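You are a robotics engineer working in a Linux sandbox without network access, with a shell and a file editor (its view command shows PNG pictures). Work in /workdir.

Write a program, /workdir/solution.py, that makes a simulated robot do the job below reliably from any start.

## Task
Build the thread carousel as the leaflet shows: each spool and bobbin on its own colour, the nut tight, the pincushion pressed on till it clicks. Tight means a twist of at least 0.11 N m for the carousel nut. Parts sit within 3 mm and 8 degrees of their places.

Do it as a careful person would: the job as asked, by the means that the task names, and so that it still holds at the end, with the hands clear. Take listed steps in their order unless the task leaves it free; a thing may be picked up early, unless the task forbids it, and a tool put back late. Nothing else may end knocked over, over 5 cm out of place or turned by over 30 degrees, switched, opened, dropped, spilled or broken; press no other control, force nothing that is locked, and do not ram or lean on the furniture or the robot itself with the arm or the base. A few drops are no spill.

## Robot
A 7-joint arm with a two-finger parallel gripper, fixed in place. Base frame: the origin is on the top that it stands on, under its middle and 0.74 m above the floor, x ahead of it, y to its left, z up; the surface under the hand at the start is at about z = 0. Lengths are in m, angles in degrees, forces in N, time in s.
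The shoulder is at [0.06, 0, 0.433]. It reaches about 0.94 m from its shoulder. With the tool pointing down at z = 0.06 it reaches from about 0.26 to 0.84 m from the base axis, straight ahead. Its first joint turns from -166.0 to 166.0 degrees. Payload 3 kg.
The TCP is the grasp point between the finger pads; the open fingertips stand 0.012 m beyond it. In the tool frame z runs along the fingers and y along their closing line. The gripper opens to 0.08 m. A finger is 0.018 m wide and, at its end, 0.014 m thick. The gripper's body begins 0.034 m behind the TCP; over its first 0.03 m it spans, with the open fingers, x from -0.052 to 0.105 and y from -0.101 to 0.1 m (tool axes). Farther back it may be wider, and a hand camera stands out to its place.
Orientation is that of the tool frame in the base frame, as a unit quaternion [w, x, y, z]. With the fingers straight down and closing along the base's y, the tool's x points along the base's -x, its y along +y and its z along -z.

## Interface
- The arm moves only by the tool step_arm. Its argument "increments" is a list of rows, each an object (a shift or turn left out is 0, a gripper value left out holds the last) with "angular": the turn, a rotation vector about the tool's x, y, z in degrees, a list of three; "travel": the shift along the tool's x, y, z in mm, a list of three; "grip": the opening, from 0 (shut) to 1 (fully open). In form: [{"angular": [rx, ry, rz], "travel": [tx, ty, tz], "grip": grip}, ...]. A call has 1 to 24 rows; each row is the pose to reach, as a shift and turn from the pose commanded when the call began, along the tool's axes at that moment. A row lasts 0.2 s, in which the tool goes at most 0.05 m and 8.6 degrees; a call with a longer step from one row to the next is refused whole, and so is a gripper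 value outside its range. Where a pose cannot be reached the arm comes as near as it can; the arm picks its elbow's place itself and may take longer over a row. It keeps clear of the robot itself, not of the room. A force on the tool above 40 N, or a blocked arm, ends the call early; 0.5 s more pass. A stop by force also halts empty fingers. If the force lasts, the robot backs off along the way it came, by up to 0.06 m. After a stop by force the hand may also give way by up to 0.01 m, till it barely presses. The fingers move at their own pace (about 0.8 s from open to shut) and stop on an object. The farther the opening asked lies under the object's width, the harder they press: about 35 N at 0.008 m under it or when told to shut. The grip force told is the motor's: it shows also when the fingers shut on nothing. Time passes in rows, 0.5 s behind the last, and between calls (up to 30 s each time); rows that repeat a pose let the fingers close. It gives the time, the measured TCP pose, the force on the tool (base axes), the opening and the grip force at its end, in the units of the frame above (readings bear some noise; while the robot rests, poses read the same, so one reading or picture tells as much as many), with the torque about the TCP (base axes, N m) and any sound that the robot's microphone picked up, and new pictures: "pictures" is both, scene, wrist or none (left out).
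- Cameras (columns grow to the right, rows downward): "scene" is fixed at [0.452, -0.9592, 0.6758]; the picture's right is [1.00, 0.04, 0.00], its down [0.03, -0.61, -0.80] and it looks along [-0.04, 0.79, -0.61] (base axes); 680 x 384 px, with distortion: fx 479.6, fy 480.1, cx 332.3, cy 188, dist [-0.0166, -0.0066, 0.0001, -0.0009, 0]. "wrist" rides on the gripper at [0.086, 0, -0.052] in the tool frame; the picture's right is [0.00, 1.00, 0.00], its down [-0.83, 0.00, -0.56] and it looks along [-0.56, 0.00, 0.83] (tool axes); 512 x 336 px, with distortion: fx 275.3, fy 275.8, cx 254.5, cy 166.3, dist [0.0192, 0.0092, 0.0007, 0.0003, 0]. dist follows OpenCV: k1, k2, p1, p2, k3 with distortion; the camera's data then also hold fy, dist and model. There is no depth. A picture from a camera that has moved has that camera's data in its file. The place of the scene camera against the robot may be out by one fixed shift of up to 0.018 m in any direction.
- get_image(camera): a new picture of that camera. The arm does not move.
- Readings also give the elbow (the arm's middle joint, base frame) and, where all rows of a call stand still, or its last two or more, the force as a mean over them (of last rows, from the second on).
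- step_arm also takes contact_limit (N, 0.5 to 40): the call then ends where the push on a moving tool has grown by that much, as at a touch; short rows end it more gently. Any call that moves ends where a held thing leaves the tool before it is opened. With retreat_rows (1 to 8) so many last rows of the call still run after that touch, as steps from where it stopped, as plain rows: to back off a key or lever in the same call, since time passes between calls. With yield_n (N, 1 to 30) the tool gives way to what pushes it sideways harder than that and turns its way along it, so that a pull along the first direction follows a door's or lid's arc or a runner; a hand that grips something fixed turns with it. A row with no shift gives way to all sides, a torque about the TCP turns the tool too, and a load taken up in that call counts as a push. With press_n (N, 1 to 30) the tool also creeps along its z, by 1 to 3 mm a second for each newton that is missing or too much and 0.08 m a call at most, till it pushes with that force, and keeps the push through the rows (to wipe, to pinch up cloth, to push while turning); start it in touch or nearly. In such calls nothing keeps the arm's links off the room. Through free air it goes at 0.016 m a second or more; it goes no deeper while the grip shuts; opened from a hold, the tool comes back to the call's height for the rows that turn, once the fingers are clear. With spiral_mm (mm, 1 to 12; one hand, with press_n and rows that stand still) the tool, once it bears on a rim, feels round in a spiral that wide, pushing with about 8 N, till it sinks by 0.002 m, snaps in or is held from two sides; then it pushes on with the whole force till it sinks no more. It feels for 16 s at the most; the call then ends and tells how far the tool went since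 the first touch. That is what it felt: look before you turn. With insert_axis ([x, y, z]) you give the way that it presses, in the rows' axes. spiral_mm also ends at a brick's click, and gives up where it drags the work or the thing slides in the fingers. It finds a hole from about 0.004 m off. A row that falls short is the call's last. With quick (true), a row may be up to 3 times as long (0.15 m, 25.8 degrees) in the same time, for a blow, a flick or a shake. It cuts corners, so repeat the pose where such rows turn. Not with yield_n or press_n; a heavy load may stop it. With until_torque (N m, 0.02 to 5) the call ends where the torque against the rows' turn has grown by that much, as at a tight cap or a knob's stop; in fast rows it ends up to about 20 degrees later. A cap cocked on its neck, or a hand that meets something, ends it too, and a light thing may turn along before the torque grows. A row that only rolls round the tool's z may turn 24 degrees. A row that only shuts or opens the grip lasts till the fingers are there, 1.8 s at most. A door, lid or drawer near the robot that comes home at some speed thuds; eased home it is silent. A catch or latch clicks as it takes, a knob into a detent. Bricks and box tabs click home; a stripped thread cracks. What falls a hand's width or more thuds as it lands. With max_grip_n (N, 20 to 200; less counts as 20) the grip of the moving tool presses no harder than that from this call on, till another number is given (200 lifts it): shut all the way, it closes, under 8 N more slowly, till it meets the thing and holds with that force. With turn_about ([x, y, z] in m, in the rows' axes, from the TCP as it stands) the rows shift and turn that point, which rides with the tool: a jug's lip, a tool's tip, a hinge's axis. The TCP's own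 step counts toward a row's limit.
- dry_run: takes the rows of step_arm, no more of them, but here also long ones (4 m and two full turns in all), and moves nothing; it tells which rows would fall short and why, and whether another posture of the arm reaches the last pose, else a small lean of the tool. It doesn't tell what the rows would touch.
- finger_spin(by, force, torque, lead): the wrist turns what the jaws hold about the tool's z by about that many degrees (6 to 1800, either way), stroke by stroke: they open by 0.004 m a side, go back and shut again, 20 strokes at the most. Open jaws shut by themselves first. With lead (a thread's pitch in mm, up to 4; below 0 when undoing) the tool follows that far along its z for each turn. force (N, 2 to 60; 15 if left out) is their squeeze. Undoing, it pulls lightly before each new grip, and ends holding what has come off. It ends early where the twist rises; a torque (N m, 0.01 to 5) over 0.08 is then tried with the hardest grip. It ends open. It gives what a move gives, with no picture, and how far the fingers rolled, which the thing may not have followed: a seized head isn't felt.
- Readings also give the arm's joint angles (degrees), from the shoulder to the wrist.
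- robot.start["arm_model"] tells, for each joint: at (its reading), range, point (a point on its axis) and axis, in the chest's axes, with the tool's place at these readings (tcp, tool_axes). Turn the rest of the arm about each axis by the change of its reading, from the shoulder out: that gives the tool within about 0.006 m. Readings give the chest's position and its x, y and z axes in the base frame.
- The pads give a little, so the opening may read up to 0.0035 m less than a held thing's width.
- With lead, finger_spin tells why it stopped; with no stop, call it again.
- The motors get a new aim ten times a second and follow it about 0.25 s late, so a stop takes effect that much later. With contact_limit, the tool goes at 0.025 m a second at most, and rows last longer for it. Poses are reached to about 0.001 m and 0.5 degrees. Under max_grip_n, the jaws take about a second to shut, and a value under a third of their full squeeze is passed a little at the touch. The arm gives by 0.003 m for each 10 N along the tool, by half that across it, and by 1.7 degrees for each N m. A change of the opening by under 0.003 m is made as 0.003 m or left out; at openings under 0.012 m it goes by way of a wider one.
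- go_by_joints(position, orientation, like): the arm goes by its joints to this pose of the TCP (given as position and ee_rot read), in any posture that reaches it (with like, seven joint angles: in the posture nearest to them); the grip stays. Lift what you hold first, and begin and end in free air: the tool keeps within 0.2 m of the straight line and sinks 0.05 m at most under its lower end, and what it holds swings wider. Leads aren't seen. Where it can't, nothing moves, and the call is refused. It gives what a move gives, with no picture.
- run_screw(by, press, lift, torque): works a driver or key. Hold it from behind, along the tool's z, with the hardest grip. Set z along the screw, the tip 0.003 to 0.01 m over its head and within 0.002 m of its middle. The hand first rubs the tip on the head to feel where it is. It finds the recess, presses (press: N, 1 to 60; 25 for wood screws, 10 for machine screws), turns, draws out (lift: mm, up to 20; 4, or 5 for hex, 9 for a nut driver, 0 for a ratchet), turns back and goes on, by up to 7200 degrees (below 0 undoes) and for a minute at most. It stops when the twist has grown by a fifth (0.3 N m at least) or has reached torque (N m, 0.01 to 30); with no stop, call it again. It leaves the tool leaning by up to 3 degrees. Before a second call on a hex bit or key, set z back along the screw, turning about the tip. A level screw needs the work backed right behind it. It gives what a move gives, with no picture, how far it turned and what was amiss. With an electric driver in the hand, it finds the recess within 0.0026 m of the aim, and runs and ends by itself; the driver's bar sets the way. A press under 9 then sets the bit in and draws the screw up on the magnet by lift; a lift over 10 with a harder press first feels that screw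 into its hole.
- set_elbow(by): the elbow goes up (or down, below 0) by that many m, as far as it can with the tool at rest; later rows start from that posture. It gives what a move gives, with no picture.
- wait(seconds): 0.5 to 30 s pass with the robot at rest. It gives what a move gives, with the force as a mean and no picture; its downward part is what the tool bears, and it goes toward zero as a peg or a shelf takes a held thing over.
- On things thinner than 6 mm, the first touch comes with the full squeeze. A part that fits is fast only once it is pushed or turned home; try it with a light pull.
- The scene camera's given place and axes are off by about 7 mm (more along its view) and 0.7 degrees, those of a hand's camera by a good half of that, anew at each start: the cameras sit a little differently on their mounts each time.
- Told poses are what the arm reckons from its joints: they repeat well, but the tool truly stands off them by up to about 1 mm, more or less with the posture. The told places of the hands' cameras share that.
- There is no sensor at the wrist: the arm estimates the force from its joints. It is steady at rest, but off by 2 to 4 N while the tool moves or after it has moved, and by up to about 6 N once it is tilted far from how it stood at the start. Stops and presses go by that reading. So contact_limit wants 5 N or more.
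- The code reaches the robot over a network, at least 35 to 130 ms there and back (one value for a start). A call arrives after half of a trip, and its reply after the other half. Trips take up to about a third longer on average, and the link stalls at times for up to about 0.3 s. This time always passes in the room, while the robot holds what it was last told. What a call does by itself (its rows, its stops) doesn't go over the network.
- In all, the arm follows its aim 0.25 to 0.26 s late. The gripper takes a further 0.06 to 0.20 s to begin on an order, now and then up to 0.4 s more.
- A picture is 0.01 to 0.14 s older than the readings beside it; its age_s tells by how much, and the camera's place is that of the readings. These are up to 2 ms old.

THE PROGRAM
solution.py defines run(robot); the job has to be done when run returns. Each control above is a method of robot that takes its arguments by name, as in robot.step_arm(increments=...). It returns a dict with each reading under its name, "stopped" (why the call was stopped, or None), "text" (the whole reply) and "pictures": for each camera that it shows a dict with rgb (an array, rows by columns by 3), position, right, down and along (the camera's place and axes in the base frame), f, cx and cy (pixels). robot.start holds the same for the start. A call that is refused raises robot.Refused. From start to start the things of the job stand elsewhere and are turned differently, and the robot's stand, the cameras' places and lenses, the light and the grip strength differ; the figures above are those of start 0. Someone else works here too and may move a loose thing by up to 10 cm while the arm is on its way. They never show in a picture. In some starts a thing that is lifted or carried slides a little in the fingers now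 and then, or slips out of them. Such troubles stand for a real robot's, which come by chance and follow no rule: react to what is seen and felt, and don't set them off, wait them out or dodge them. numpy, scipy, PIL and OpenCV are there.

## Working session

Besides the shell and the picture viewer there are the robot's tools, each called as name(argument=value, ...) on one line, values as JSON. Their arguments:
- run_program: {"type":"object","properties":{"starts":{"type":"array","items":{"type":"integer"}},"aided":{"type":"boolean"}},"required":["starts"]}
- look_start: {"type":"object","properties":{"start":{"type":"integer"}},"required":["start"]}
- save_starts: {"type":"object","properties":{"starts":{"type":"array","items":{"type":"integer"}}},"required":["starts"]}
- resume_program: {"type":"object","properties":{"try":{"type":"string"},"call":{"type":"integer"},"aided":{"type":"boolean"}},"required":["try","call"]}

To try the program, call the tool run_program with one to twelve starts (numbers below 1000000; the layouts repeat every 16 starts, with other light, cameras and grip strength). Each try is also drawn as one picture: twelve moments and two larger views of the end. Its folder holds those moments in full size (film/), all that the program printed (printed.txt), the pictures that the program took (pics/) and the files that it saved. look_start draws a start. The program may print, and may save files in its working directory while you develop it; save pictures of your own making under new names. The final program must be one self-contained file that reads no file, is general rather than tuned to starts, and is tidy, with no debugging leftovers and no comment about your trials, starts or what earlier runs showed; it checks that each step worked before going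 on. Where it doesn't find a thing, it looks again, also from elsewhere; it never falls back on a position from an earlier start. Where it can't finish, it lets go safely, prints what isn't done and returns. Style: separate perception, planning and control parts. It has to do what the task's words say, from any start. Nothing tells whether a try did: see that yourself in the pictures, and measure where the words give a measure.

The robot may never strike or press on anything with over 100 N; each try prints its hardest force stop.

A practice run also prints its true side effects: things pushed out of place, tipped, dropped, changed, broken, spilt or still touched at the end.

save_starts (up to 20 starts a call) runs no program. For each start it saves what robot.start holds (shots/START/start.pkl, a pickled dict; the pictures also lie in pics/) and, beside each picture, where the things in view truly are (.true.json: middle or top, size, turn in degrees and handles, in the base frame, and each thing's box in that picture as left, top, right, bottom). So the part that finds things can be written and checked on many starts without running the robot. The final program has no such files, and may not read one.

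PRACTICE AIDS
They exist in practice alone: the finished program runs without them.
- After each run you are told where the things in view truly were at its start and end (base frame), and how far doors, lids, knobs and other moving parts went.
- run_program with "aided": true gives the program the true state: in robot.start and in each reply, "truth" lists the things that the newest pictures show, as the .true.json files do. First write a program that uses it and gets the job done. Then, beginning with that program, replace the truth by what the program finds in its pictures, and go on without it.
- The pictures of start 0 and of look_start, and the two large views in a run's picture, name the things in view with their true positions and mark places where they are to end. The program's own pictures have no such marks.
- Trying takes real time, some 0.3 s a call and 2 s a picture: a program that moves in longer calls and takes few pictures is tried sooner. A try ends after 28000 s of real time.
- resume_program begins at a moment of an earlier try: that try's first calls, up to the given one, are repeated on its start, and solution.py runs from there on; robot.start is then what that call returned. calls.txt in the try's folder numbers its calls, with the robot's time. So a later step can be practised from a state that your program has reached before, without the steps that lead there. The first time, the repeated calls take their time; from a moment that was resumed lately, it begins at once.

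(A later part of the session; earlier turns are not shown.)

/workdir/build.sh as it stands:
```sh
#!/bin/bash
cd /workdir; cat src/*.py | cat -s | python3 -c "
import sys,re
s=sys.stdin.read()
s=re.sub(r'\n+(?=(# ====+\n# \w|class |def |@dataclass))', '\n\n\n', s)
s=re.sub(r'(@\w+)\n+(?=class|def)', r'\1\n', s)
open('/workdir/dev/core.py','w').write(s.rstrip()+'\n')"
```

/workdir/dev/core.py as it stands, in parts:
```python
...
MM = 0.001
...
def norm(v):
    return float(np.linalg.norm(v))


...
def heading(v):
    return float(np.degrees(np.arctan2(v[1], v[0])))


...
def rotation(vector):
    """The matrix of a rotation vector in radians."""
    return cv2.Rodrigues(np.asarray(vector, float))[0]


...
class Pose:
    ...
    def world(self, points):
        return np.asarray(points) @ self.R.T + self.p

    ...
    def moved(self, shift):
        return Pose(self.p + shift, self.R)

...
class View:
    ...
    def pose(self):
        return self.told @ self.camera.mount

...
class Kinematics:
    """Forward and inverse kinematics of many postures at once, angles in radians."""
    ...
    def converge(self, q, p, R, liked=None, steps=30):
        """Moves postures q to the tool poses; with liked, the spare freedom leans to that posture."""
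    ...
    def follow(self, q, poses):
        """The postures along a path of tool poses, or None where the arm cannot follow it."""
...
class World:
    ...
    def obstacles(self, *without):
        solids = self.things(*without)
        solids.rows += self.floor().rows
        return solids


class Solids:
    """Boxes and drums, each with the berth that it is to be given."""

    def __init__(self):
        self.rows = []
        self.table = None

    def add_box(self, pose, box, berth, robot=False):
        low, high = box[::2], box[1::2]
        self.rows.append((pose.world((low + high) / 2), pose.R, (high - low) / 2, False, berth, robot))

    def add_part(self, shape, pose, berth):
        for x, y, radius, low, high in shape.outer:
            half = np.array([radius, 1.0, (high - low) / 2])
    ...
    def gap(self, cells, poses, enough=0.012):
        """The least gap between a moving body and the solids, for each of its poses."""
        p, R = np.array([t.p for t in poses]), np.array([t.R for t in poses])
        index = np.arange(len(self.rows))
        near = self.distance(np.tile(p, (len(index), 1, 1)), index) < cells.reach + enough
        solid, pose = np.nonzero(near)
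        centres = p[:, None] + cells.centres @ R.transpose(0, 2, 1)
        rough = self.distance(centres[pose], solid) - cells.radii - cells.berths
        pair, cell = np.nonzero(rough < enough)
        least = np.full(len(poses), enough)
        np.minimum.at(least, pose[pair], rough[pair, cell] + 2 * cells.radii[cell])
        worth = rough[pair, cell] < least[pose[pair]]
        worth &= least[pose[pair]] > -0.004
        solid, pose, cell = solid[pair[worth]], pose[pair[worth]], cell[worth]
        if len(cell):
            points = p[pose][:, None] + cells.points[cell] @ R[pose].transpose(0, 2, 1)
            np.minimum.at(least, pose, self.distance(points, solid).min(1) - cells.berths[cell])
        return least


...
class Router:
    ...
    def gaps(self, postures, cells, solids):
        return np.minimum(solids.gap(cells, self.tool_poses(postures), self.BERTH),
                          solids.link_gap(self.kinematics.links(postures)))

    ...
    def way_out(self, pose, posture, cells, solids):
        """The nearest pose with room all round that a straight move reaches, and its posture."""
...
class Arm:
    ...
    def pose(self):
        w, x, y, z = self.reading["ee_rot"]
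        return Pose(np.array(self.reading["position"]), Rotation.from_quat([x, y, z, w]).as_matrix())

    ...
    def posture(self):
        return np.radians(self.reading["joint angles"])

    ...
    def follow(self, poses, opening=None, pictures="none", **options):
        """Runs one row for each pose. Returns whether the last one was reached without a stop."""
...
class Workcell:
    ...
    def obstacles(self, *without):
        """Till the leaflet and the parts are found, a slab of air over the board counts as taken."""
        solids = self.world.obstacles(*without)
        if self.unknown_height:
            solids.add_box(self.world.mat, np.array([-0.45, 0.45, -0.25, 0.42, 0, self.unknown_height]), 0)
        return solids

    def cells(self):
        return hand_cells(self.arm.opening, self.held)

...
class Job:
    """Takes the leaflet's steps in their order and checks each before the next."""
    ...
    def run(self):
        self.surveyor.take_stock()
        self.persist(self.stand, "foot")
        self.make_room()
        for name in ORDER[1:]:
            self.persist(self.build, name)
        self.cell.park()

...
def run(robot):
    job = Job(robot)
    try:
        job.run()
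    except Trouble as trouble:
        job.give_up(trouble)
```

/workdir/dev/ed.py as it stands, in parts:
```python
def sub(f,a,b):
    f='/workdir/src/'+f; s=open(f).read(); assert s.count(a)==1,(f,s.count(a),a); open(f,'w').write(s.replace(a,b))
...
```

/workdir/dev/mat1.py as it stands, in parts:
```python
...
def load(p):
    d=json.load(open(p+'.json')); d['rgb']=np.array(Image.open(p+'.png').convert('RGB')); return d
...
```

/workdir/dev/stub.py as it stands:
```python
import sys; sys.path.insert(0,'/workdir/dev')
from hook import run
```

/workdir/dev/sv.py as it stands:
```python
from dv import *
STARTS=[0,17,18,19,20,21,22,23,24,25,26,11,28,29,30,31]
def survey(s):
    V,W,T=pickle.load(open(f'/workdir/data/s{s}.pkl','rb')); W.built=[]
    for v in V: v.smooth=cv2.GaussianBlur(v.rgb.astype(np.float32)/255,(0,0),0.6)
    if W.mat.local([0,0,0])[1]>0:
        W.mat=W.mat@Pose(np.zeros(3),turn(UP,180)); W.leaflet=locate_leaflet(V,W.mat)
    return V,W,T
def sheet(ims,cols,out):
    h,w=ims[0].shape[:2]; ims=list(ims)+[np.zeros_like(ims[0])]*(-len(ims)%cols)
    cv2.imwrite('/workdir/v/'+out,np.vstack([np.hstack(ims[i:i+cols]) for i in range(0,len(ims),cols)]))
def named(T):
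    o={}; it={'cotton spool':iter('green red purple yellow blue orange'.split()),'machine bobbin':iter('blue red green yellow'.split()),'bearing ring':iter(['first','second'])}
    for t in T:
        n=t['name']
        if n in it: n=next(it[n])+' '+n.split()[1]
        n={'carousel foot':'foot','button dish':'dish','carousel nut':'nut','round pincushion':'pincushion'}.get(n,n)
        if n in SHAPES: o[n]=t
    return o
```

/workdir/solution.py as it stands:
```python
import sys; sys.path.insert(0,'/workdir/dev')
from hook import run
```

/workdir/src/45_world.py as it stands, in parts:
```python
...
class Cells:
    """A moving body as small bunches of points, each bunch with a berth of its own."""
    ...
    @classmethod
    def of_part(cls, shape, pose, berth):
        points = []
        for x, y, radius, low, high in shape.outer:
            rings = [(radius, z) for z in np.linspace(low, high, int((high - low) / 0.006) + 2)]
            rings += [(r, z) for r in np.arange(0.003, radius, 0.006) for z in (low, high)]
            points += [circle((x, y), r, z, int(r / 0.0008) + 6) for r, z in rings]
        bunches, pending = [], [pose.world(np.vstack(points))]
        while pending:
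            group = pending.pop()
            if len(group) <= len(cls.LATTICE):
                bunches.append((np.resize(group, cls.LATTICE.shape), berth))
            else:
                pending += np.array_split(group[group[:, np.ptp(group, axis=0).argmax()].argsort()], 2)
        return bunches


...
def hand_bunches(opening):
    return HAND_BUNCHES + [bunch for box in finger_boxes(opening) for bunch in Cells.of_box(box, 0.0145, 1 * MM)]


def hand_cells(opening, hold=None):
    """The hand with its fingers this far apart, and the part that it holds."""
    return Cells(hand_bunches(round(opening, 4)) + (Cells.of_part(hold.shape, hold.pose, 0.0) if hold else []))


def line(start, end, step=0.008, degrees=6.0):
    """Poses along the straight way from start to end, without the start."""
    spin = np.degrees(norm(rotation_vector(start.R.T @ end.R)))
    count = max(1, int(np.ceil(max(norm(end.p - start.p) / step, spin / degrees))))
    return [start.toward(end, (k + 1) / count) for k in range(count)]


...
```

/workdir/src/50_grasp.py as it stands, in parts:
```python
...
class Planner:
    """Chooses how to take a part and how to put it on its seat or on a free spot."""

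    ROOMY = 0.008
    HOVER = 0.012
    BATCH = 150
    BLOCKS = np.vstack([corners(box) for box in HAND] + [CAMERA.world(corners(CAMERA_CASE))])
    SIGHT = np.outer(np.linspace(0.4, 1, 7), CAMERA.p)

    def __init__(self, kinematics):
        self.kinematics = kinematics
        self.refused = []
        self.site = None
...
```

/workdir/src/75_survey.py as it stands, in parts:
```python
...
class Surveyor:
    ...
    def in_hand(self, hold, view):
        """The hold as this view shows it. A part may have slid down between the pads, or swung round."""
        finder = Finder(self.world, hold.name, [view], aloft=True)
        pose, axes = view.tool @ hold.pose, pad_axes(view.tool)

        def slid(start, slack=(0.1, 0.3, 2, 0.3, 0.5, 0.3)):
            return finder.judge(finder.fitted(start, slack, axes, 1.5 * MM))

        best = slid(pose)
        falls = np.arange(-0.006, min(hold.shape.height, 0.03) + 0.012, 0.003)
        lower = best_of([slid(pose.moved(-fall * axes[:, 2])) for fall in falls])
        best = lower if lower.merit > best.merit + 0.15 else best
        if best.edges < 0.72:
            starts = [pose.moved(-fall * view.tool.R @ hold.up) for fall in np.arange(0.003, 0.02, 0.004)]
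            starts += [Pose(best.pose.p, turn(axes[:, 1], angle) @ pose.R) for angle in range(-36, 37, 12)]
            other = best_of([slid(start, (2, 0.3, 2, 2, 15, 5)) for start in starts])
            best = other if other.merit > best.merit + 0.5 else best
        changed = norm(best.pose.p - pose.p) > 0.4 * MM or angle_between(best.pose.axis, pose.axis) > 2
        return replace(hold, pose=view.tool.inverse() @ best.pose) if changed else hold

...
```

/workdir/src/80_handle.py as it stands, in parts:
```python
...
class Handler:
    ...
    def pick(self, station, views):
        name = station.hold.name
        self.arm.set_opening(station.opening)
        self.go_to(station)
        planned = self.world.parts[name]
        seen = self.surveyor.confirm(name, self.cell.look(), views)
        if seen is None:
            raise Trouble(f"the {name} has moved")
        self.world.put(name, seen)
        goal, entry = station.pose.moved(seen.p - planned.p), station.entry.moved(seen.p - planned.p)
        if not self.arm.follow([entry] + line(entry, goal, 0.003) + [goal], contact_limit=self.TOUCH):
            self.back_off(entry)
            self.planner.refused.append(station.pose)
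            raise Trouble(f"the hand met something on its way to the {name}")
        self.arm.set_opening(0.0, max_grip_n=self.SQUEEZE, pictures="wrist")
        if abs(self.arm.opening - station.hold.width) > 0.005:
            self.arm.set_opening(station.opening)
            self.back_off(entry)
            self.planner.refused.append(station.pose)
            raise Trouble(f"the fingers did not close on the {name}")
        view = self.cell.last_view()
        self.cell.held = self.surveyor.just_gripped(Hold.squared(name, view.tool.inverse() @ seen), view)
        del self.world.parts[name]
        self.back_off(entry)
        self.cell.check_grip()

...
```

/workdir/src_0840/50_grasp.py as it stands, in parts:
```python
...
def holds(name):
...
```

```bash
cd /workdir; cp -r src src_1045; cd dev; cat ed.py; cat > /tmp/e1.py <<'EOF'
from ed import *
sub('45_world.py','''def hand_cells(opening, hold=None):
    """The hand with its fingers this far apart, and the part that it holds."""
    return Cells(hand_bunches(round(opening, 4)) + (Cells.of_part(hold.shape, hold.pose, 0.0) if hold else []))
''','''def hand_cells(opening, hold=None):
    """The hand with its fingers this far apart, and the part that it holds, with room for that to slide."""
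    bunches = hand_bunches(round(opening, 4))
    for fall in (0.0, 0.015) if hold else ():
        bunches = bunches + Cells.of_part(hold.shape, hold.pose.moved(-fall * hold.up))
    return Cells(bunches)
''')
sub('45_world.py','def of_part(cls, shape, pose, berth):','def of_part(cls, shape, pose):')
sub('45_world.py','bunches.append((np.resize(group, cls.LATTICE.shape), berth))','bunches.append((np.resize(group, cls.LATTICE.shape), 0.0))')
sub('50_grasp.py','HOVER = 0.012','HOVER = 0.025')
sub('75_survey.py','other.merit > best.merit + 0.5','other.merit > best.merit + 0.65')
sub('80_handle.py','''        if not self.arm.follow([entry] + line(entry, goal, 0.003) + [goal], contact_limit=self.TOUCH):
''','''        arrived = self.arm.follow([entry] + line(entry, goal, 0.003) + [goal], contact_limit=self.TOUCH)
        if not arrived and norm(self.arm.pose.p - goal.p) > 2 * MM:
''')
EOF
PYTHONPATH=. python3 /tmp/e1.py; cd ..; ./build.sh; python3 -c "
import sys; sys.path.insert(0,'dev'); import core"; nproc; ls runs | tail -8
```

```text
def sub(f,a,b):
    f='/workdir/src/'+f; s=open(f).read(); assert s.count(a)==1,(f,s.count(a),a); open(f,'w').write(s.replace(a,b))
def cut(f,a,b,new):
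    """replace from the text a up to (not including) the text b; b None = end of file"""
    f='/workdir/src/'+f; s=open(f).read(); assert s.count(a)==1,(f,s.count(a),a); i=s.index(a); j=len(s) if b is None else s.index(b,i+1); open(f,'w').write(s[:i]+new+s[j:])
2
022_start48
022_start51
028_start1016
028_start1033
028_start1054
028_start1071
028_start1092
028_start51
```

```bash
cd /workdir; cp dev/core.py solution.py
```

```text
(no output)
```

run_program(starts=[2005,2007,2012])

```text
start 2005: the program ran to its end; ended at 1220 s after 544 calls; force stops 0; side effects: none; picture: runs/029_start2005/film.png
truly, at the start (base frame, m): carousel foot middle [0.51, 0.203, 0.085], turned 0.0 degrees; bearing ring middle [0.222, 0.075, 0.012], turned -105.0 degrees; bearing ring middle [0.558, 0.083, 0.012], turned -170.0 degrees; large tier middle [0.68, 0.268, 0.039], turned 0.0 degrees; cotton spool middle [0.327, 0.201, 0.029], turned -2.0 degrees; cotton spool middle [0.23, 0.194, 0.029], turned -123.0 degrees; cotton spool middle [0.493, 0.05, 0.014], turned 0.0 degrees; cotton spool middle [0.364, 0.039, 0.014], turned 7.0 degrees; cotton spool middle [0.289, 0.295, 0.029], turned 70.0 degrees; cotton spool middle [0.216, 0.27, 0.029], turned 63.0 degrees; small tier middle [0.405, 0.308, 0.026], turned 0.0 degrees; machine bobbin middle [0.404, 0.081, 0.014], turned -67.0 degrees; machine bobbin middle [0.881, 0.116, 0.006], turned -46.0 degrees; machine bobbin middle [0.769, 0.094, 0.019], turned -77.0 degrees; machine bobbin middle [0.651, 0.092, 0.018], turned 124.0 degrees; button dish middle [0.525, 0.323, 0.014], turned 0.0 degrees
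truly, at the end (base frame, m): carousel foot middle [0.51, 0.203, 0.085], turned 0.0 degrees; large tier middle [0.51, 0.203, 0.063], turned -20.0 degrees; cotton spool middle [0.528, 0.254, 0.061], turned 28.0 degrees; cotton spool middle [0.491, 0.151, 0.061], turned 128.0 degrees; cotton spool middle [0.456, 0.193, 0.061], turned 55.0 degrees; cotton spool middle [0.564, 0.213, 0.061], turned -79.0 degrees; cotton spool middle [0.475, 0.244, 0.061], turned 150.0 degrees; cotton spool middle [0.546, 0.161, 0.061], turned -17.0 degrees; small tier middle [0.51, 0.203, 0.12], turned -71.0 degrees; machine bobbin middle [0.498, 0.238, 0.116], turned -166.0 degrees; machine bobbin middle [0.476, 0.192, 0.116], turned -49.0 degrees; machine bobbin middle [0.544, 0.215, 0.116], turned -171.0 degrees; machine bobbin middle [0.522, 0.17, 0.116], turned -19.0 degrees; button dish middle [0.51, 0.203, 0.144], turned -30.0 degrees; carousel nut middle [0.51, 0.203, 0.166], turned -19.0 degrees; round pincushion middle [0.51, 0.203, 0.191], turned -64.0 degrees

start 2007: the program ran to its end; ended at 0 s after 0 calls; force stops 0; side effects: none; picture: runs/029_start2007/film.png
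truly, at the start (base frame, m): carousel foot middle [0.46, 0.253, 0.085], turned 0.0 degrees; bearing ring middle [0.595, 0.11, 0.008], turned 34.0 degrees; bearing ring middle [0.386, 0.11, 0.008], turned 0.0 degrees; large tier middle [0.63, 0.318, 0.039], turned 0.0 degrees; cotton spool middle [0.271, 0.223, 0.029], turned -1.0 degrees; cotton spool middle [0.166, 0.209, 0.029], turned -150.0 degrees; cotton spool middle [0.201, 0.125, 0.029], turned 154.0 degrees; cotton spool middle [0.331, 0.133, 0.029], turned 126.0 degrees; cotton spool middle [0.16, 0.358, 0.029], turned 102.0 degrees; cotton spool middle [0.26, 0.317, 0.029], turned -63.0 degrees; machine bobbin middle [0.489, 0.147, 0.014], turned 96.0 degrees; machine bobbin middle [0.606, 0.139, 0.018], turned -177.0 degrees; machine bobbin middle [0.577, 0.429, 0.011], turned 136.0 degrees; machine bobbin middle [0.799, 0.182, 0.014], turned -141.0 degrees; button dish middle [0.506, 0.366, 0.014], turned -107.0 degrees; carousel nut middle [0.764, 0.264, 0.023], turned 124.0 degrees
truly, at the end (base frame, m): carousel foot middle [0.46, 0.253, 0.085], turned 0.0 degrees; bearing ring middle [0.595, 0.11, 0.008], turned 34.0 degrees; bearing ring middle [0.386, 0.11, 0.008], turned 0.0 degrees; large tier middle [0.63, 0.318, 0.039], turned 0.0 degrees; cotton spool middle [0.271, 0.223, 0.029], turned -1.0 degrees; cotton spool middle [0.166, 0.209, 0.029], turned -150.0 degrees; cotton spool middle [0.201, 0.125, 0.029], turned 154.0 degrees; cotton spool middle [0.331, 0.133, 0.029], turned 126.0 degrees; cotton spool middle [0.16, 0.358, 0.029], turned 102.0 degrees; cotton spool middle [0.26, 0.317, 0.029], turned -63.0 degrees; machine bobbin middle [0.489, 0.147, 0.014], turned 96.0 degrees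; machine bobbin middle [0.606, 0.139, 0.018], turned -177.0 degrees; machine bobbin middle [0.577, 0.429, 0.011], turned 136.0 degrees; machine bobbin middle [0.799, 0.182, 0.014], turned -141.0 degrees; button dish middle [0.506, 0.366, 0.014], turned -107.0 degrees; carousel nut middle [0.764, 0.264, 0.023], turned 124.0 degrees
Stopped: no place to look from.
Not done: foot, first ring, large tier, red spool, orange spool, yellow spool, green spool, blue spool, purple spool, second ring, small tier, red bobbin, yellow bobbin, green bobbin, blue bobbin, dish, nut, pincushion

start 2012: the program ran to its end; ended at 1354 s after 608 calls; force stops 0; side effects: none; picture: runs/029_start2012/film.png
truly, at the start (base frame, m): carousel foot middle [0.455, 0.181, 0.085], turned 22.0 degrees; bearing ring middle [0.279, 0.108, 0.008], turned 172.0 degrees; bearing ring middle [0.332, 0.253, 0.012], turned 101.0 degrees; large tier middle [0.63, 0.318, 0.039], turned 0.0 degrees; cotton spool middle [0.323, 0.166, 0.029], turned 24.0 degrees; cotton spool middle [0.165, 0.195, 0.029], turned 69.0 degrees; cotton spool middle [0.251, 0.227, 0.029], turned -132.0 degrees; cotton spool middle [0.214, 0.084, 0.014], turned 170.0 degrees; cotton spool middle [0.227, 0.282, 0.029], turned 81.0 degrees; cotton spool middle [0.273, 0.405, 0.029], turned -177.0 degrees; small tier middle [0.366, 0.39, 0.026], turned -91.0 degrees; machine bobbin middle [0.734, 0.32, 0.014], turned 130.0 degrees; machine bobbin middle [0.79, 0.408, 0.014], turned 141.0 degrees; machine bobbin middle [0.819, 0.153, 0.01], turned -146.0 degrees; machine bobbin middle [0.73, 0.273, 0.014], turned -171.0 degrees; button dish middle [0.475, 0.373, 0.014], turned 0.0 degrees
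truly, at the end (base frame, m): carousel foot middle [0.455, 0.181, 0.085], turned 22.0 degrees; large tier middle [0.455, 0.181, 0.063], turned -107.0 degrees; cotton spool middle [0.507, 0.164, 0.061], turned 58.0 degrees; cotton spool middle [0.402, 0.196, 0.061], turned -138.0 degrees; cotton spool middle [0.443, 0.234, 0.061], turned -100.0 degrees; cotton spool middle [0.467, 0.127, 0.061], turned 103.0 degrees; cotton spool middle [0.495, 0.218, 0.061], turned -105.0 degrees; cotton spool middle [0.415, 0.143, 0.061], turned 36.0 degrees; small tier middle [0.455, 0.181, 0.12], turned 153.0 degrees; machine bobbin middle [0.487, 0.164, 0.116], turned -136.0 degrees; machine bobbin middle [0.472, 0.212, 0.116], turned -16.0 degrees; machine bobbin middle [0.439, 0.148, 0.116], turned -65.0 degrees; machine bobbin middle [0.423, 0.197, 0.116], turned 52.0 degrees; button dish middle [0.455, 0.181, 0.144], turned 93.0 degrees; carousel nut middle [0.455, 0.181, 0.166], turned 168.0 degrees; round pincushion middle [0.455, 0.181, 0.191], turned -79.0 degrees
red spool: go_by_joints was refused: it found no way there; nothing moved
second ring: the second ring has moved
```

save_starts(starts=[2007])

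```text
shots/2007: start.pkl, pics/000_scene.true.json, pics/000_wrist.true.json
```

```bash
cd /workdir; cat dev/first.py; cat dev/mats.py; ls shots | wc -l
```

```text
from sv import *
from multiprocessing import Pool
def one(s):
    V,W,T=survey(s); N=named(T); W.parts={}; out=[]; V=V[:2]; V[0].camera.mount=Pose(np.zeros(3))
    for n in ('large tier','foot'):
        f=Finder(W,n,V).search(W.mat,(.47,.27))
        if f is None: out.append(n+' NONE'); continue
        W.parts[n]=f.pose; out.append('%s e%.1f tilt%.1f p%.2f e%.2f s%.1f'%(n,1e3*norm(f.pose.p-N[n]['centre']),angle_between(f.pose.axis,UP),f.paint,f.edges,f.seen))
    return '%d '%s+' | '.join(out)
with Pool(2) as p:
    for r in p.imap(one,STARTS): print(r)
import sys,json,pickle,os,numpy as np,cv2
from core import *
from multiprocessing import Pool
def one(s):
    st=pickle.load(open(f'/workdir/shots/{s}/start.pkl','rb')); cam=Camera(); v=View(st['pictures']['scene'],cam); cam.white=brightest_colour(v)
    m=locate_mat([v],Pose(np.array([0.3,0,0])),0.6,np.arange(-90,90,3),0.01)
    if m is None: return s,None
    if m.local(np.zeros(3))[1]>0: m=m@Pose(np.zeros(3),turn(UP,180))
    l=locate_leaflet([v],m)
    return s,np.array([*m.p[:2]*1e3,heading(m.R[:,0]),*m.local(l.p)[:2]*1e3,*cam.white*100])
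if __name__=='__main__':
    S=sorted(map(int,os.listdir('/workdir/shots')),key=lambda s:(s%16,s))
    R=dict(Pool(2).map(one,S))
    for k in range(16):
        g=[s for s in S if s%16==k]; med=np.median([R[s] for s in g if R[s] is not None],axis=0)
        print(k,med[:5].round(),'spread',np.max([np.abs(R[s]-med)[:5] for s in g if R[s] is not None],axis=0).round())
        for s in g:
            if R[s] is None or (np.abs(R[s]-med)[:5]>[40,40,5,30,30]).any(): print('   BAD',s,R[s] is not None and R[s].round())
    W=np.array([r[5:] for r in R.values() if r is not None]); print(W.min(0),W.max(0))
115
```

View /workdir/shots/2007/pics/000_scene.png

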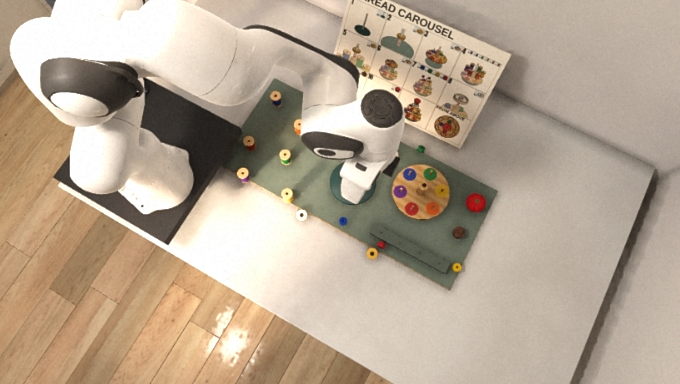

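```bash
cd /workdir/dev; export OMP_NUM_THREADS=1 OPENBLAS_NUM_THREADS=1; cat > begin.py <<'EOF'
import sys,pickle,os,numpy as np
from core import *
from multiprocessing import Pool
class Go(Exception): pass
class R:
    class Refused(Exception): pass
    def __init__(s,st): s.start=st
    def step_arm(s,**k): raise Go('step')
    def go_by_joints(s,**k): raise Go('joints')
def one(s):
    st=pickle.load(open(f'/workdir/shots/{s}/start.pkl','rb')); j=Job(R(st))
    try: j.run()
    except Go as g: r=str(g)
    except Trouble as t: r='TROUBLE '+str(t)
    c=j.cell; m=j.world.mat
    return '%d %s mat %s %.0f start %s gap %.1f'%(s,r,(m.p*1e3).round(),heading(m.R[:,0]),(np.array(st['position'])*1e3).round(),1e3*c.router.gaps(c.arm.posture[None],c.cells(),c.obstacles())[0])
if __name__=='__main__':
    S=list(map(int,sys.argv[1:])) or sorted(map(int,os.listdir('/workdir/shots')),key=lambda s:(s%16,s))
    for r in Pool(2).imap(one,S): print(r)
EOF
python3 begin.py 2007 7 23 1063 1079 1047
```

```text
2007 TROUBLE no place to look from mat [490. 290.   0.] 0 start [514. 224. 282.] gap -5.8
7 step mat [450. 270.   0.] 0 start [283. 461. 316.] gap 12.7multiprocessing.pool.RemoteTraceback: 
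"""
Traceback (most recent call last):
  File "/workdir/dev/begin.py", line 11, in one
    st=pickle.load(open(f'/workdir/shots/{s}/start.pkl','rb')); j=Job(R(st))
                   ~~~~^^^^^^^^^^^^^^^^^^^^^^^^^^^^^^^^^^^^^^
FileNotFoundError: [Errno 2] No such file or directory: '/workdir/shots/23/start.pkl'
"""

The above exception was the direct cause of the following exception:

Traceback (most recent call last):
  File "/workdir/dev/begin.py", line 19, in <module>
    for r in Pool(2).imap(one,S): print(r)
             ~~~~~~~~~~~~^^^^^^^
FileNotFoundError: [Errno 2] No such file or directory: '/workdir/shots/23/start.pkl'
```

```bash
cd /workdir/dev; export OMP_NUM_THREADS=1 OPENBLAS_NUM_THREADS=1; python3 - <<'EOF'
from begin import *
st=pickle.load(open('/workdir/shots/2007/start.pkl','rb')); j=Job(R(st))
try: j.run()
except Exception as e: print(repr(e))
c=j.cell; pose=c.arm.told
poses=[pose.moved(f*UP) for f in np.arange(0,.18,.01)]
print((1e3*c.obstacles().gap(c.cells(),poses,.015)).round(1))
print(c.router.way_out(pose,c.arm.posture,c.cells(),c.obstacles())[0].p)
EOF
python3 begin.py | awk '{print}' | sort -k12 -n | awk '$NF<15 || /TROUBLE/'
```

```text
NoWay('no place to look from')
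[ -5.6 -10.7  -0.7   9.3  15.   15.   15.   15.   15.   15.   15.   15.
  15.   15.   15.   15.   15.   15. ]
[0.5136 0.2235 0.2823]
1092 step mat [ 427. -276.    0.] -48 start [ 167. -450.  278.] gap 9.5
2 step mat [ 477. -163.    0.] -45 start [ 260. -446.  254.] gap 11.5
4 step mat [ 435. -269.    0.] -48 start [ 338. -358.  284.] gap -18.2
3 step mat [ 477. -233.    0.] -45 start [ 327. -310.  296.] gap -7.2
1056 step mat [ 491. -163.    0.] -45 start [ 378. -304.  318.] gap 13.7
1060 step mat [ 463. -262.    0.] -45 start [ 384. -296.  286.] gap -17.1
1044 step mat [ 456. -255.    0.] -45 start [ 392. -286.  251.] gap -36.6
1019 TROUBLE no place to look from mat [293. 320.   0.] -87 start [402. 272. 282.] gap -6.0
10 step mat [500. 260.   0.] 0 start [419. 333. 306.] gap 4.0
1000 step mat [520. 260.   0.] 0 start [537.  40. 262.] gap -25.8
1001 step mat [484. 120.   0.] 3 start [442. 141. 284.] gap -18.3
1002 step mat [470. 240.   0.] 0 start [194. 372. 267.] gap -21.4
1006 step mat [510. 280.   0.] 0 start [349. 358. 284.] gap -4.1
1007 step mat [450. 270.   0.] 0 start [498. 229. 261.] gap -26.7
1008 TROUBLE no place to look from mat [ 477. -148.    0.] -45 start [ 282. -329.  276.] gap -11.8
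1009 step mat [561. 184.   0.] 3 start [508. 236. 292.] gap -11.2
1013 step mat [520. 240.   0.] 0 start [217. 475. 290.] gap -13.2
1018 step mat [480. 260.   0.] 0 start [483.  43. 268.] gap -20.8
1020 step mat [460. 260.   0.] 0 start [353. 335. 294.] gap -9.1
1022 step mat [530. 300.   0.] 0 start [481. 256. 295.] gap -7.5
1023 step mat [450. 280.   0.] 0 start [198. 380. 294.] gap -8.9
1025 step mat [581. 185.   0.] 3 start [485.   2. 286.] gap -16.3
1027 TROUBLE no place to look from mat [ 456. -240.    0.] -45 start [ 250. -415.  266.] gap -8.4
1029 step mat [500. 240.   0.] 0 start [480. -75. 299.] gap 9.9
1036 step mat [480. 250.   0.] 0 start [352. 334. 258.] gap -29.5
1037 step mat [490. 210.   0.] 0 start [460. 320. 311.] gap 8.2
1039 TROUBLE no place to look from mat [450. 260.   0.] 0 start [233. 494. 283.] gap -5.9
1041 TROUBLE no place to look from mat [530. 190.   0.] 0 start [484. -37. 279.] gap -8.8
1045 step mat [510. 250.   0.] 0 start [497. 257. 254.] gap -34.4
1046 step mat [440. 280.   0.] 0 start [518.  66. 252.] gap -35.5
1048 step mat [540. 280.   0.] 0 start [537. 102. 257.] gap -30.1
1049 step mat [504. 111.   0.] 3 start [485.   2. 289.] gap -14.0
1051 step mat [270. 350.   0.] -90 start [263. 444. 295.] gap -8.3
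1058 TROUBLE no place to look from mat [ 470. -156.    0.] -45 start [537.  78. 276.] gap -11.4
1062 TROUBLE no place to look from mat [450. 280.   0.] 0 start [533. 119. 276.] gap -11.4
1063 step mat [460. 250.   0.] 0 start [181. 378. 270.] gap -17.7
1064 step mat [550. 270.   0.] 0 start [531.  59. 307.] gap 3.9
1069 step mat [520. 230.   0.] 0 start [277. 355. 292.] gap -11.3
1070 step mat [470. 290.   0.] 0 start [464.  50. 300.] gap -2.8
1084 step mat [480. 270.   0.] 0 start [476. 294. 293.] gap -9.6
1085 step mat [500. 220.   0.] 0 start [554.  78. 258.] gap -29.5
1087 step mat [460. 290.   0.] 0 start [306. 376. 311.] gap 7.8
1094 step mat [480. 280.   0.] 0 start [292. 309. 311.] gap 7.8
1095 step mat [450. 280.   0.] 0 start [478. 138. 307.] gap 4.4
11 step mat [290. 400.   0.] -90 start [196. 422. 314.] gap 11.3
12 TROUBLE no place to look from mat [450. 260.   0.] 0 start [347. 347. 277.] gap -10.9
14 step mat [480. 280.   0.] 0 start [476.  97. 309.] gap 5.9
2007 TROUBLE no place to look from mat [490. 290.   0.] 0 start [514. 224. 282.] gap -5.8
6 TROUBLE no place to look from mat [450. 270.   0.] 0 start [261. 357. 282.] gap -5.3
7 step mat [450. 270.   0.] 0 start [283. 461. 316.] gap 12.7
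9 step mat [470. 140.   0.] 0 start [350. 337. 302.] gap -1.6
51 step mat [ 498. -269.    0.] -45 start [485.  14. 269.] gap -19.5
```

```bash
cd /workdir/dev; export OMP_NUM_THREADS=1 OPENBLAS_NUM_THREADS=1; cat > /tmp/e2.py <<'EOF'
from ed import *
sub('45_world.py','''    """Boxes and drums, each with the berth that it is to be given."""

''','''    """Boxes and drums, each with the berth that it is to be given."""

    OVERLAP = -0.004

''')
sub('45_world.py','''"""The least gap between a moving body and the solids, for each of its poses."""''','''"""The least gap between a moving body and the solids for each pose, from OVERLAP to enough."""''')
sub('45_world.py','worth &= least[pose[pair]] > -0.004','worth &= least[pose[pair]] > self.OVERLAP')
sub('45_world.py','''- cells.berths[cell])
        return least
''','''- cells.berths[cell])
        return np.maximum(least, self.OVERLAP)
''')
EOF
PYTHONPATH=. python3 /tmp/e2.py; ../build.sh
cat > begin.py <<'EOF'
"""the first two looks with a purely kinematic robot"""
import sys,pickle,os,numpy as np
from core import *
from multiprocessing import Pool
class Go(Exception): pass
class R:
    class Refused(Exception): pass
    def __init__(s,st): s.start=st; s.k=Kinematics(st); s.q=np.radians(st['joint angles']); w,x,y,z=st['ee_rot']; s.pose=Pose(np.array(st['position']),Rotation.from_quat([x,y,z,w]).as_matrix()); s.log=[]; s.pics=0; s.low=s.pose.p[2]
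    def reply(s):
        x,y,z,w=Rotation.from_matrix(s.pose.R).as_quat(); s.low=min(s.low,s.pose.p[2])
        return dict(s.start,position=s.pose.p,ee_rot=[w,x,y,z],stopped=None,**{'joint angles':np.degrees(s.q)})
    def step_arm(s,increments,pictures='none',**k):
        if pictures!='none':
            s.pics+=1; s.log.append('look')
            if s.pics==2: raise Go('ok')
            return s.reply()
        r=increments[-1]; s.pose=s.pose@Pose(np.array(r['travel'])*MM,rotation(np.radians(r['angular']))); s.q=s.k.converge(s.q[None],s.pose.p[None],s.pose.R[None])[0][0]; s.log.append('step%.0f'%norm(r['travel'])); return s.reply()
    def go_by_joints(s,position,orientation,like):
        w,x,y,z=orientation; s.pose=Pose(np.array(position),Rotation.from_quat([x,y,z,w]).as_matrix()); s.q=np.radians(like); s.log.append('j'); return s.reply()
def one(s):
    st=pickle.load(open(f'/workdir/shots/{s}/start.pkl','rb')); rb=R(st); j=Job(rb)
    try: j.run()
    except Go as g: r=str(g)
    except Trouble as t: r='TROUBLE '+str(t)
    return '%d %s %s'%(s,r,' '.join(rb.log))
if __name__=='__main__':
    S=list(map(int,sys.argv[1:])) or sorted(map(int,os.listdir('/workdir/shots')),key=lambda s:(s%16,s))
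    for r in Pool(2).imap(one,S): print(r)
EOF
python3 begin.py > /tmp/begin.txt; grep -c ' ok ' /tmp/begin.txt; grep -v ' ok ' /tmp/begin.txt; awk 'NF>10' /tmp/begin.txt | head -20; grep -E '^(2007|6|12|1019) ' /tmp/begin.txt
```

```text
115
6 ok step40 j look j look
2007 ok step40 j look j look
1019 ok step40 j look j look
12 ok step50 j look j look
```

```bash
cd /workdir; cp dev/stub.py solution.py; cat dev/brief.sh; df -h /workdir | tail -1
```

```text
#!/bin/bash
# the unusual lines of a run's log
for d in "$@"; do echo "--- $d"; grep -E '!!|#[0-9]+ (step_arm|go_by|finger)|aside|again|False|DONE|spin|press|stock|stand|None ' /workdir/runs/$d/log.txt | cut -c1-${W:-170}; done
/dev/vda        252G  3.6G   78G   5% /
```

run_program(starts=[2007,2000,2001,2002,2003,2004])

```text
start 2007: the program ran to its end; ended at 1221 s after 571 calls; force stops 0; side effects: none; picture: runs/031_start2007/film.png
truly, at the start (base frame, m): carousel foot middle [0.46, 0.253, 0.085], turned 0.0 degrees; bearing ring middle [0.595, 0.11, 0.008], turned 34.0 degrees; bearing ring middle [0.386, 0.11, 0.008], turned 0.0 degrees; large tier middle [0.63, 0.318, 0.039], turned 0.0 degrees; cotton spool middle [0.271, 0.223, 0.029], turned -1.0 degrees; cotton spool middle [0.166, 0.209, 0.029], turned -150.0 degrees; cotton spool middle [0.201, 0.125, 0.029], turned 154.0 degrees; cotton spool middle [0.331, 0.133, 0.029], turned 126.0 degrees; cotton spool middle [0.16, 0.358, 0.029], turned 102.0 degrees; cotton spool middle [0.26, 0.317, 0.029], turned -63.0 degrees; machine bobbin middle [0.489, 0.147, 0.014], turned 96.0 degrees; machine bobbin middle [0.606, 0.139, 0.018], turned -177.0 degrees; machine bobbin middle [0.577, 0.429, 0.011], turned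 136.0 degrees; machine bobbin middle [0.799, 0.182, 0.014], turned -141.0 degrees; button dish middle [0.506, 0.366, 0.014], turned -107.0 degrees; carousel nut middle [0.764, 0.264, 0.023], turned 124.0 degrees
truly, at the end (base frame, m): large tier middle [0.46, 0.253, 0.063], turned -166.0 degrees; cotton spool middle [0.474, 0.199, 0.061], turned -75.0 degrees; cotton spool middle [0.447, 0.306, 0.061], turned -116.0 degrees; cotton spool middle [0.5, 0.291, 0.061], turned 169.0 degrees; cotton spool middle [0.421, 0.215, 0.061], turned 1.0 degrees; cotton spool middle [0.513, 0.238, 0.061], turned 77.0 degrees; cotton spool middle [0.407, 0.268, 0.061], turned 117.0 degrees; small tier middle [0.46, 0.253, 0.12], turned -36.0 degrees; machine bobbin middle [0.432, 0.274, 0.116], turned -100.0 degrees; machine bobbin middle [0.44, 0.224, 0.116], turned 24.0 degrees; machine bobbin middle [0.482, 0.282, 0.116], turned -105.0 degrees; machine bobbin middle [0.49, 0.232, 0.116], turned 164.0 degrees; button dish middle [0.461, 0.253, 0.144], turned 53.0 degrees; round pincushion middle [0.46, 0.253, 0.191], turned -24.0 degrees; carousel project board middle [0.46, 0.273, 0.013], turned 0.0 degrees; leaflet middle [0.458, 0.576, 0.133], turned 1.0 degrees

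start 2000: the program ran to its end; ended at 1293 s after 601 calls; force stops 0; side effects: none; picture: runs/031_start2000/film.png
truly, at the start (base frame, m): carousel foot middle [0.472, -0.191, 0.085], turned -45.0 degrees; bearing ring middle [0.457, -0.341, 0.012], turned 150.0 degrees; bearing ring middle [0.5, -0.407, 0.011], turned -33.0 degrees; large tier middle [0.639, -0.265, 0.039], turned -45.0 degrees; cotton spool middle [0.228, -0.122, 0.029], turned 33.0 degrees; cotton spool middle [0.314, -0.181, 0.029], turned -49.0 degrees; cotton spool middle [0.306, -0.113, 0.029], turned -10.0 degrees; cotton spool middle [0.358, -0.135, 0.029], turned 167.0 degrees; cotton spool middle [0.309, 0.073, 0.029], turned 114.0 degrees; cotton spool middle [0.531, -0.105, 0.029], turned -69.0 degrees; small tier middle [0.429, 0.054, 0.026], turned 134.0 degrees; machine bobbin middle [0.65, -0.483, 0.018], turned 47.0 degrees; machine bobbin middle [0.478, -0.377, 0.014], turned 94.0 degrees; machine bobbin middle [0.686, -0.362, 0.014], turned -142.0 degrees; machine bobbin middle [0.729, -0.446, 0.009], turned -7.0 degrees; button dish middle [0.398, -0.284, 0.014], turned -44.0 degrees
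truly, at the end (base frame, m): carousel foot middle [0.472, -0.191, 0.085], turned -46.0 degrees; large tier middle [0.472, -0.191, 0.063], turned -175.0 degrees; cotton spool middle [0.476, -0.247, 0.061], turned 28.0 degrees; cotton spool middle [0.468, -0.137, 0.061], turned 7.0 degrees; cotton spool middle [0.517, -0.16, 0.061], turned 81.0 degrees; cotton spool middle [0.427, -0.223, 0.061], turned -78.0 degrees; cotton spool middle [0.522, -0.215, 0.061], turned 109.0 degrees; cotton spool middle [0.422, -0.168, 0.061], turned 14.0 degrees; small tier middle [0.473, -0.191, 0.12], turned 136.0 degrees; machine bobbin middle [0.499, -0.217, 0.116], turned 161.0 degrees; machine bobbin middle [0.498, -0.166, 0.116], turned -70.0 degrees; machine bobbin middle [0.448, -0.218, 0.116], turned 46.0 degrees; machine bobbin middle [0.447, -0.167, 0.116], turned -9.0 degrees; button dish middle [0.472, -0.191, 0.144], turned 81.0 degrees; carousel nut middle [0.472, -0.191, 0.166], turned 162.0 degrees; round pincushion middle [0.472, -0.191, 0.191], turned 18.0 degrees

start 2001: the program ran to its end; ended at 1377 s after 621 calls; force stops 0; side effects: none; picture: runs/031_start2001/film.png
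truly, at the start (base frame, m): carousel foot middle [0.559, 0.161, 0.085], turned 2.0 degrees; bearing ring middle [0.291, 0.155, 0.012], turned 141.0 degrees; bearing ring middle [0.354, 0.02, 0.01], turned 138.0 degrees; large tier middle [0.728, 0.23, 0.039], turned 2.0 degrees; cotton spool middle [0.385, 0.158, 0.029], turned 156.0 degrees; cotton spool middle [0.441, 0.038, 0.029], turned -167.0 degrees; cotton spool middle [0.495, 0.059, 0.029], turned -57.0 degrees; cotton spool middle [0.284, -0.013, 0.014], turned 179.0 degrees; cotton spool middle [0.261, 0.293, 0.029], turned -92.0 degrees; cotton spool middle [0.319, 0.272, 0.029], turned -162.0 degrees; small tier middle [0.452, 0.263, 0.026], turned 2.0 degrees; machine bobbin middle [0.803, 0.11, 0.018], turned 178.0 degrees; machine bobbin middle [0.635, 0.057, 0.014], turned -88.0 degrees; machine bobbin middle [0.774, 0.018, 0.01], turned 4.0 degrees; machine bobbin middle [0.734, 0.084, 0.024], turned -79.0 degrees; button dish middle [0.571, 0.281, 0.014], turned 2.0 degrees
truly, at the end (base frame, m): carousel foot middle [0.56, 0.161, 0.085], turned 1.0 degrees; large tier middle [0.559, 0.161, 0.063], turned -132.0 degrees; cotton spool middle [0.601, 0.124, 0.061], turned -156.0 degrees; cotton spool middle [0.518, 0.197, 0.061], turned 31.0 degrees; cotton spool middle [0.571, 0.214, 0.061], turned 10.0 degrees; cotton spool middle [0.548, 0.107, 0.061], turned 129.0 degrees; cotton spool middle [0.612, 0.178, 0.061], turned -14.0 degrees; cotton spool middle [0.507, 0.144, 0.061], turned 106.0 degrees; small tier middle [0.56, 0.161, 0.12], turned 117.0 degrees; machine bobbin middle [0.576, 0.129, 0.116], turned -112.0 degrees; machine bobbin middle [0.592, 0.178, 0.116], turned -60.0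 degrees; machine bobbin middle [0.528, 0.145, 0.116], turned 173.0 degrees; machine bobbin middle [0.543, 0.193, 0.116], turned 79.0 degrees; button dish middle [0.559, 0.161, 0.144], turned -31.0 degrees; carousel nut middle [0.56, 0.161, 0.166], turned -132.0 degrees; round pincushion middle [0.56, 0.161, 0.191], turned 14.0 degrees

start 2002: the program ran to its end; ended at 1466 s after 705 calls; force stops 0; side effects: none; picture: runs/031_start2002/film.png
truly, at the start (base frame, m): carousel foot middle [0.469, -0.182, 0.085], turned -45.0 degrees; bearing ring middle [0.542, -0.333, 0.012], turned 90.0 degrees; bearing ring middle [0.193, -0.036, 0.012], turned 144.0 degrees; large tier middle [0.635, -0.256, 0.039], turned -45.0 degrees; cotton spool middle [0.289, -0.236, 0.014], turned -37.0 degrees; cotton spool middle [0.407, -0.302, 0.029], turned 30.0 degrees; cotton spool middle [0.259, -0.139, 0.029], turned 113.0 degrees; cotton spool middle [0.372, -0.224, 0.029], turned 56.0 degrees; cotton spool middle [0.28, 0.048, 0.029], turned 54.0 degrees; cotton spool middle [0.369, 0.056, 0.029], turned 53.0 degrees; small tier middle [0.469, -0.033, 0.026], turned -45.0 degrees; machine bobbin middle [0.666, -0.122, 0.006], turned -32.0 degrees; machine bobbin middle [0.53, -0.317, 0.019], turned -153.0 degrees; machine bobbin middle [0.727, -0.357, 0.014], turned -140.0 degrees; machine bobbin middle [0.518, -0.282, 0.014], turned 132.0 degrees; button dish middle [0.564, -0.108, 0.014], turned -45.0 degrees
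truly, at the end (base frame, m): carousel foot middle [0.469, -0.182, 0.085], turned -45.0 degrees; large tier middle [0.469, -0.182, 0.063], turned -11.0 degrees; cotton spool middle [0.479, -0.128, 0.061], turned -81.0 degrees; cotton spool middle [0.459, -0.236, 0.061], turned -89.0 degrees; cotton spool middle [0.417, -0.2, 0.061], turned -16.0 degrees; cotton spool middle [0.521, -0.164, 0.061], turned 64.0 degrees; cotton spool middle [0.427, -0.146, 0.061], turned -127.0 degrees; cotton spool middle [0.511, -0.218, 0.061], turned 33.0 degrees; small tier middle [0.469, -0.182, 0.12], turned 36.0 degrees; machine bobbin middle [0.44, -0.204, 0.116], turned -45.0 degrees; machine bobbin middle [0.49, -0.211, 0.116], turned 128.0 degrees; machine bobbin middle [0.447, -0.153, 0.116], turned -54.0 degrees; machine bobbin middle [0.497, -0.161, 0.116], turned -120.0 degrees; button dish middle [0.469, -0.182, 0.144], turned -76.0 degrees; carousel nut middle [0.469, -0.182, 0.166], turned 152.0 degrees; round pincushion middle [0.469, -0.182, 0.191], turned -95.0 degrees

start 2003: the program ran to its end; ended at 1229 s after 572 calls; force stops 0; side effects: none; picture: runs/031_start2003/film.png
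truly, at the start (base frame, m): carousel foot middle [0.469, -0.253, 0.085], turned -45.0 degrees; bearing ring middle [0.433, -0.371, 0.012], turned -96.0 degrees; bearing ring middle [0.231, -0.21, 0.009], turned -126.0 degrees; large tier middle [0.635, -0.327, 0.039], turned -45.0 degrees; cotton spool middle [0.397, -0.318, 0.029], turned 122.0 degrees; cotton spool middle [0.199, -0.146, 0.029], turned 155.0 degrees; cotton spool middle [0.378, -0.186, 0.029], turned -19.0 degrees; cotton spool middle [0.272, -0.06, 0.029], turned 46.0 degrees; cotton spool middle [0.387, 0.012, 0.029], turned 131.0 degrees; cotton spool middle [0.318, 0.018, 0.029], turned 76.0 degrees; small tier middle [0.438, -0.096, 0.026], turned -45.0 degrees; machine bobbin middle [0.795, -0.324, 0.01], turned 163.0 degrees; machine bobbin middle [0.749, -0.449, 0.014], turned -72.0 degrees; machine bobbin middle [0.721, -0.253, 0.01], turned 168.0 degrees; machine bobbin middle [0.758, -0.293, 0.01], turned -45.0 degrees; button dish middle [0.615, -0.173, 0.014], turned 128.0 degrees
truly, at the end (base frame, m): large tier middle [0.469, -0.253, 0.063], turned 13.0 degrees; cotton spool middle [0.457, -0.199, 0.061], turned -146.0 degrees; cotton spool middle [0.481, -0.306, 0.061], turned 167.0 degrees; cotton spool middle [0.429, -0.289, 0.061], turned -76.0 degrees; cotton spool middle [0.51, -0.215, 0.061], turned 139.0 degrees; cotton spool middle [0.417, -0.236, 0.061], turned -24.0 degrees; cotton spool middle [0.522, -0.269, 0.061], turned 108.0 degrees; small tier middle [0.469, -0.253, 0.12], turned -57.0 degrees; machine bobbin middle [0.449, -0.222, 0.116], turned 3.0 degrees; machine bobbin middle [0.438, -0.273, 0.116], turned 21.0 degrees; machine bobbin middle [0.499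, -0.234, 0.116], turned 7.0 degrees; machine bobbin middle [0.488, -0.283, 0.116], turned 46.0 degrees; button dish middle [0.469, -0.253, 0.144], turned -158.0 degrees; carousel nut middle [0.469, -0.253, 0.166], turned -151.0 degrees; round pincushion middle [0.469, -0.253, 0.191], turned 154.0 degrees; carousel project board middle [0.483, -0.238, 0.013], turned -45.0 degrees

start 2004: the program ran to its end; ended at 0 s after 0 calls; force stops 0; side effects: none; picture: runs/031_start2004/film.png
truly, at the start (base frame, m): carousel foot middle [0.434, -0.284, 0.085], turned -46.0 degrees; bearing ring middle [0.193, -0.107, 0.012], turned -69.0 degrees; bearing ring middle [0.202, -0.238, 0.01], turned 134.0 degrees; large tier middle [0.598, -0.362, 0.039], turned -46.0 degrees; cotton spool middle [0.405, -0.407, 0.029], turned -22.0 degrees; cotton spool middle [0.364, -0.352, 0.029], turned -23.0 degrees; cotton spool middle [0.149, -0.173, 0.029], turned -103.0 degrees; cotton spool middle [0.265, -0.186, 0.029], turned 34.0 degrees; cotton spool middle [0.357, 0.019, 0.029], turned 133.0 degrees; cotton spool middle [0.418, -0.038, 0.029], turned -136.0 degrees; small tier middle [0.437, -0.135, 0.026], turned -46.0 degrees; machine bobbin middle [0.557, -0.466, 0.014], turned -50.0 degrees; machine bobbin middle [0.353, -0.2, 0.014], turned -152.0 degrees; machine bobbin middle [0.324, -0.377, 0.006], turned -92.0 degrees; machine bobbin middle [0.62, -0.605, 0.006], turned 138.0 degrees; button dish middle [0.284, -0.325, 0.012], turned 152.0 degrees
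truly, at the end (base frame, m): carousel foot middle [0.434, -0.284, 0.085], turned -46.0 degrees; bearing ring middle [0.193, -0.107, 0.012], turned -69.0 degrees; bearing ring middle [0.202, -0.238, 0.01], turned 134.0 degrees; large tier middle [0.598, -0.362, 0.039], turned -46.0 degrees; cotton spool middle [0.405, -0.407, 0.029], turned -22.0 degrees; cotton spool middle [0.364, -0.352, 0.029], turned -23.0 degrees; cotton spool middle [0.149, -0.173, 0.029], turned -103.0 degrees; cotton spool middle [0.265, -0.186, 0.029], turned 34.0 degrees; cotton spool middle [0.357, 0.019, 0.029], turned 133.0 degrees; cotton spool middle [0.418, -0.038, 0.029], turned -136.0 degrees; small tier middle [0.437, -0.135, 0.026], turned -46.0 degrees; machine bobbin middle [0.557, -0.466, 0.014], turned -50.0 degrees; machine bobbin middle [0.353, -0.2, 0.014], turned -152.0 degrees; machine bobbin middle [0.324, -0.377, 0.006], turned -92.0 degrees; machine bobbin middle [0.62, -0.605, 0.006], turned 138.0 degrees; button dish middle [0.284, -0.325, 0.012], turned 152.0 degrees
```

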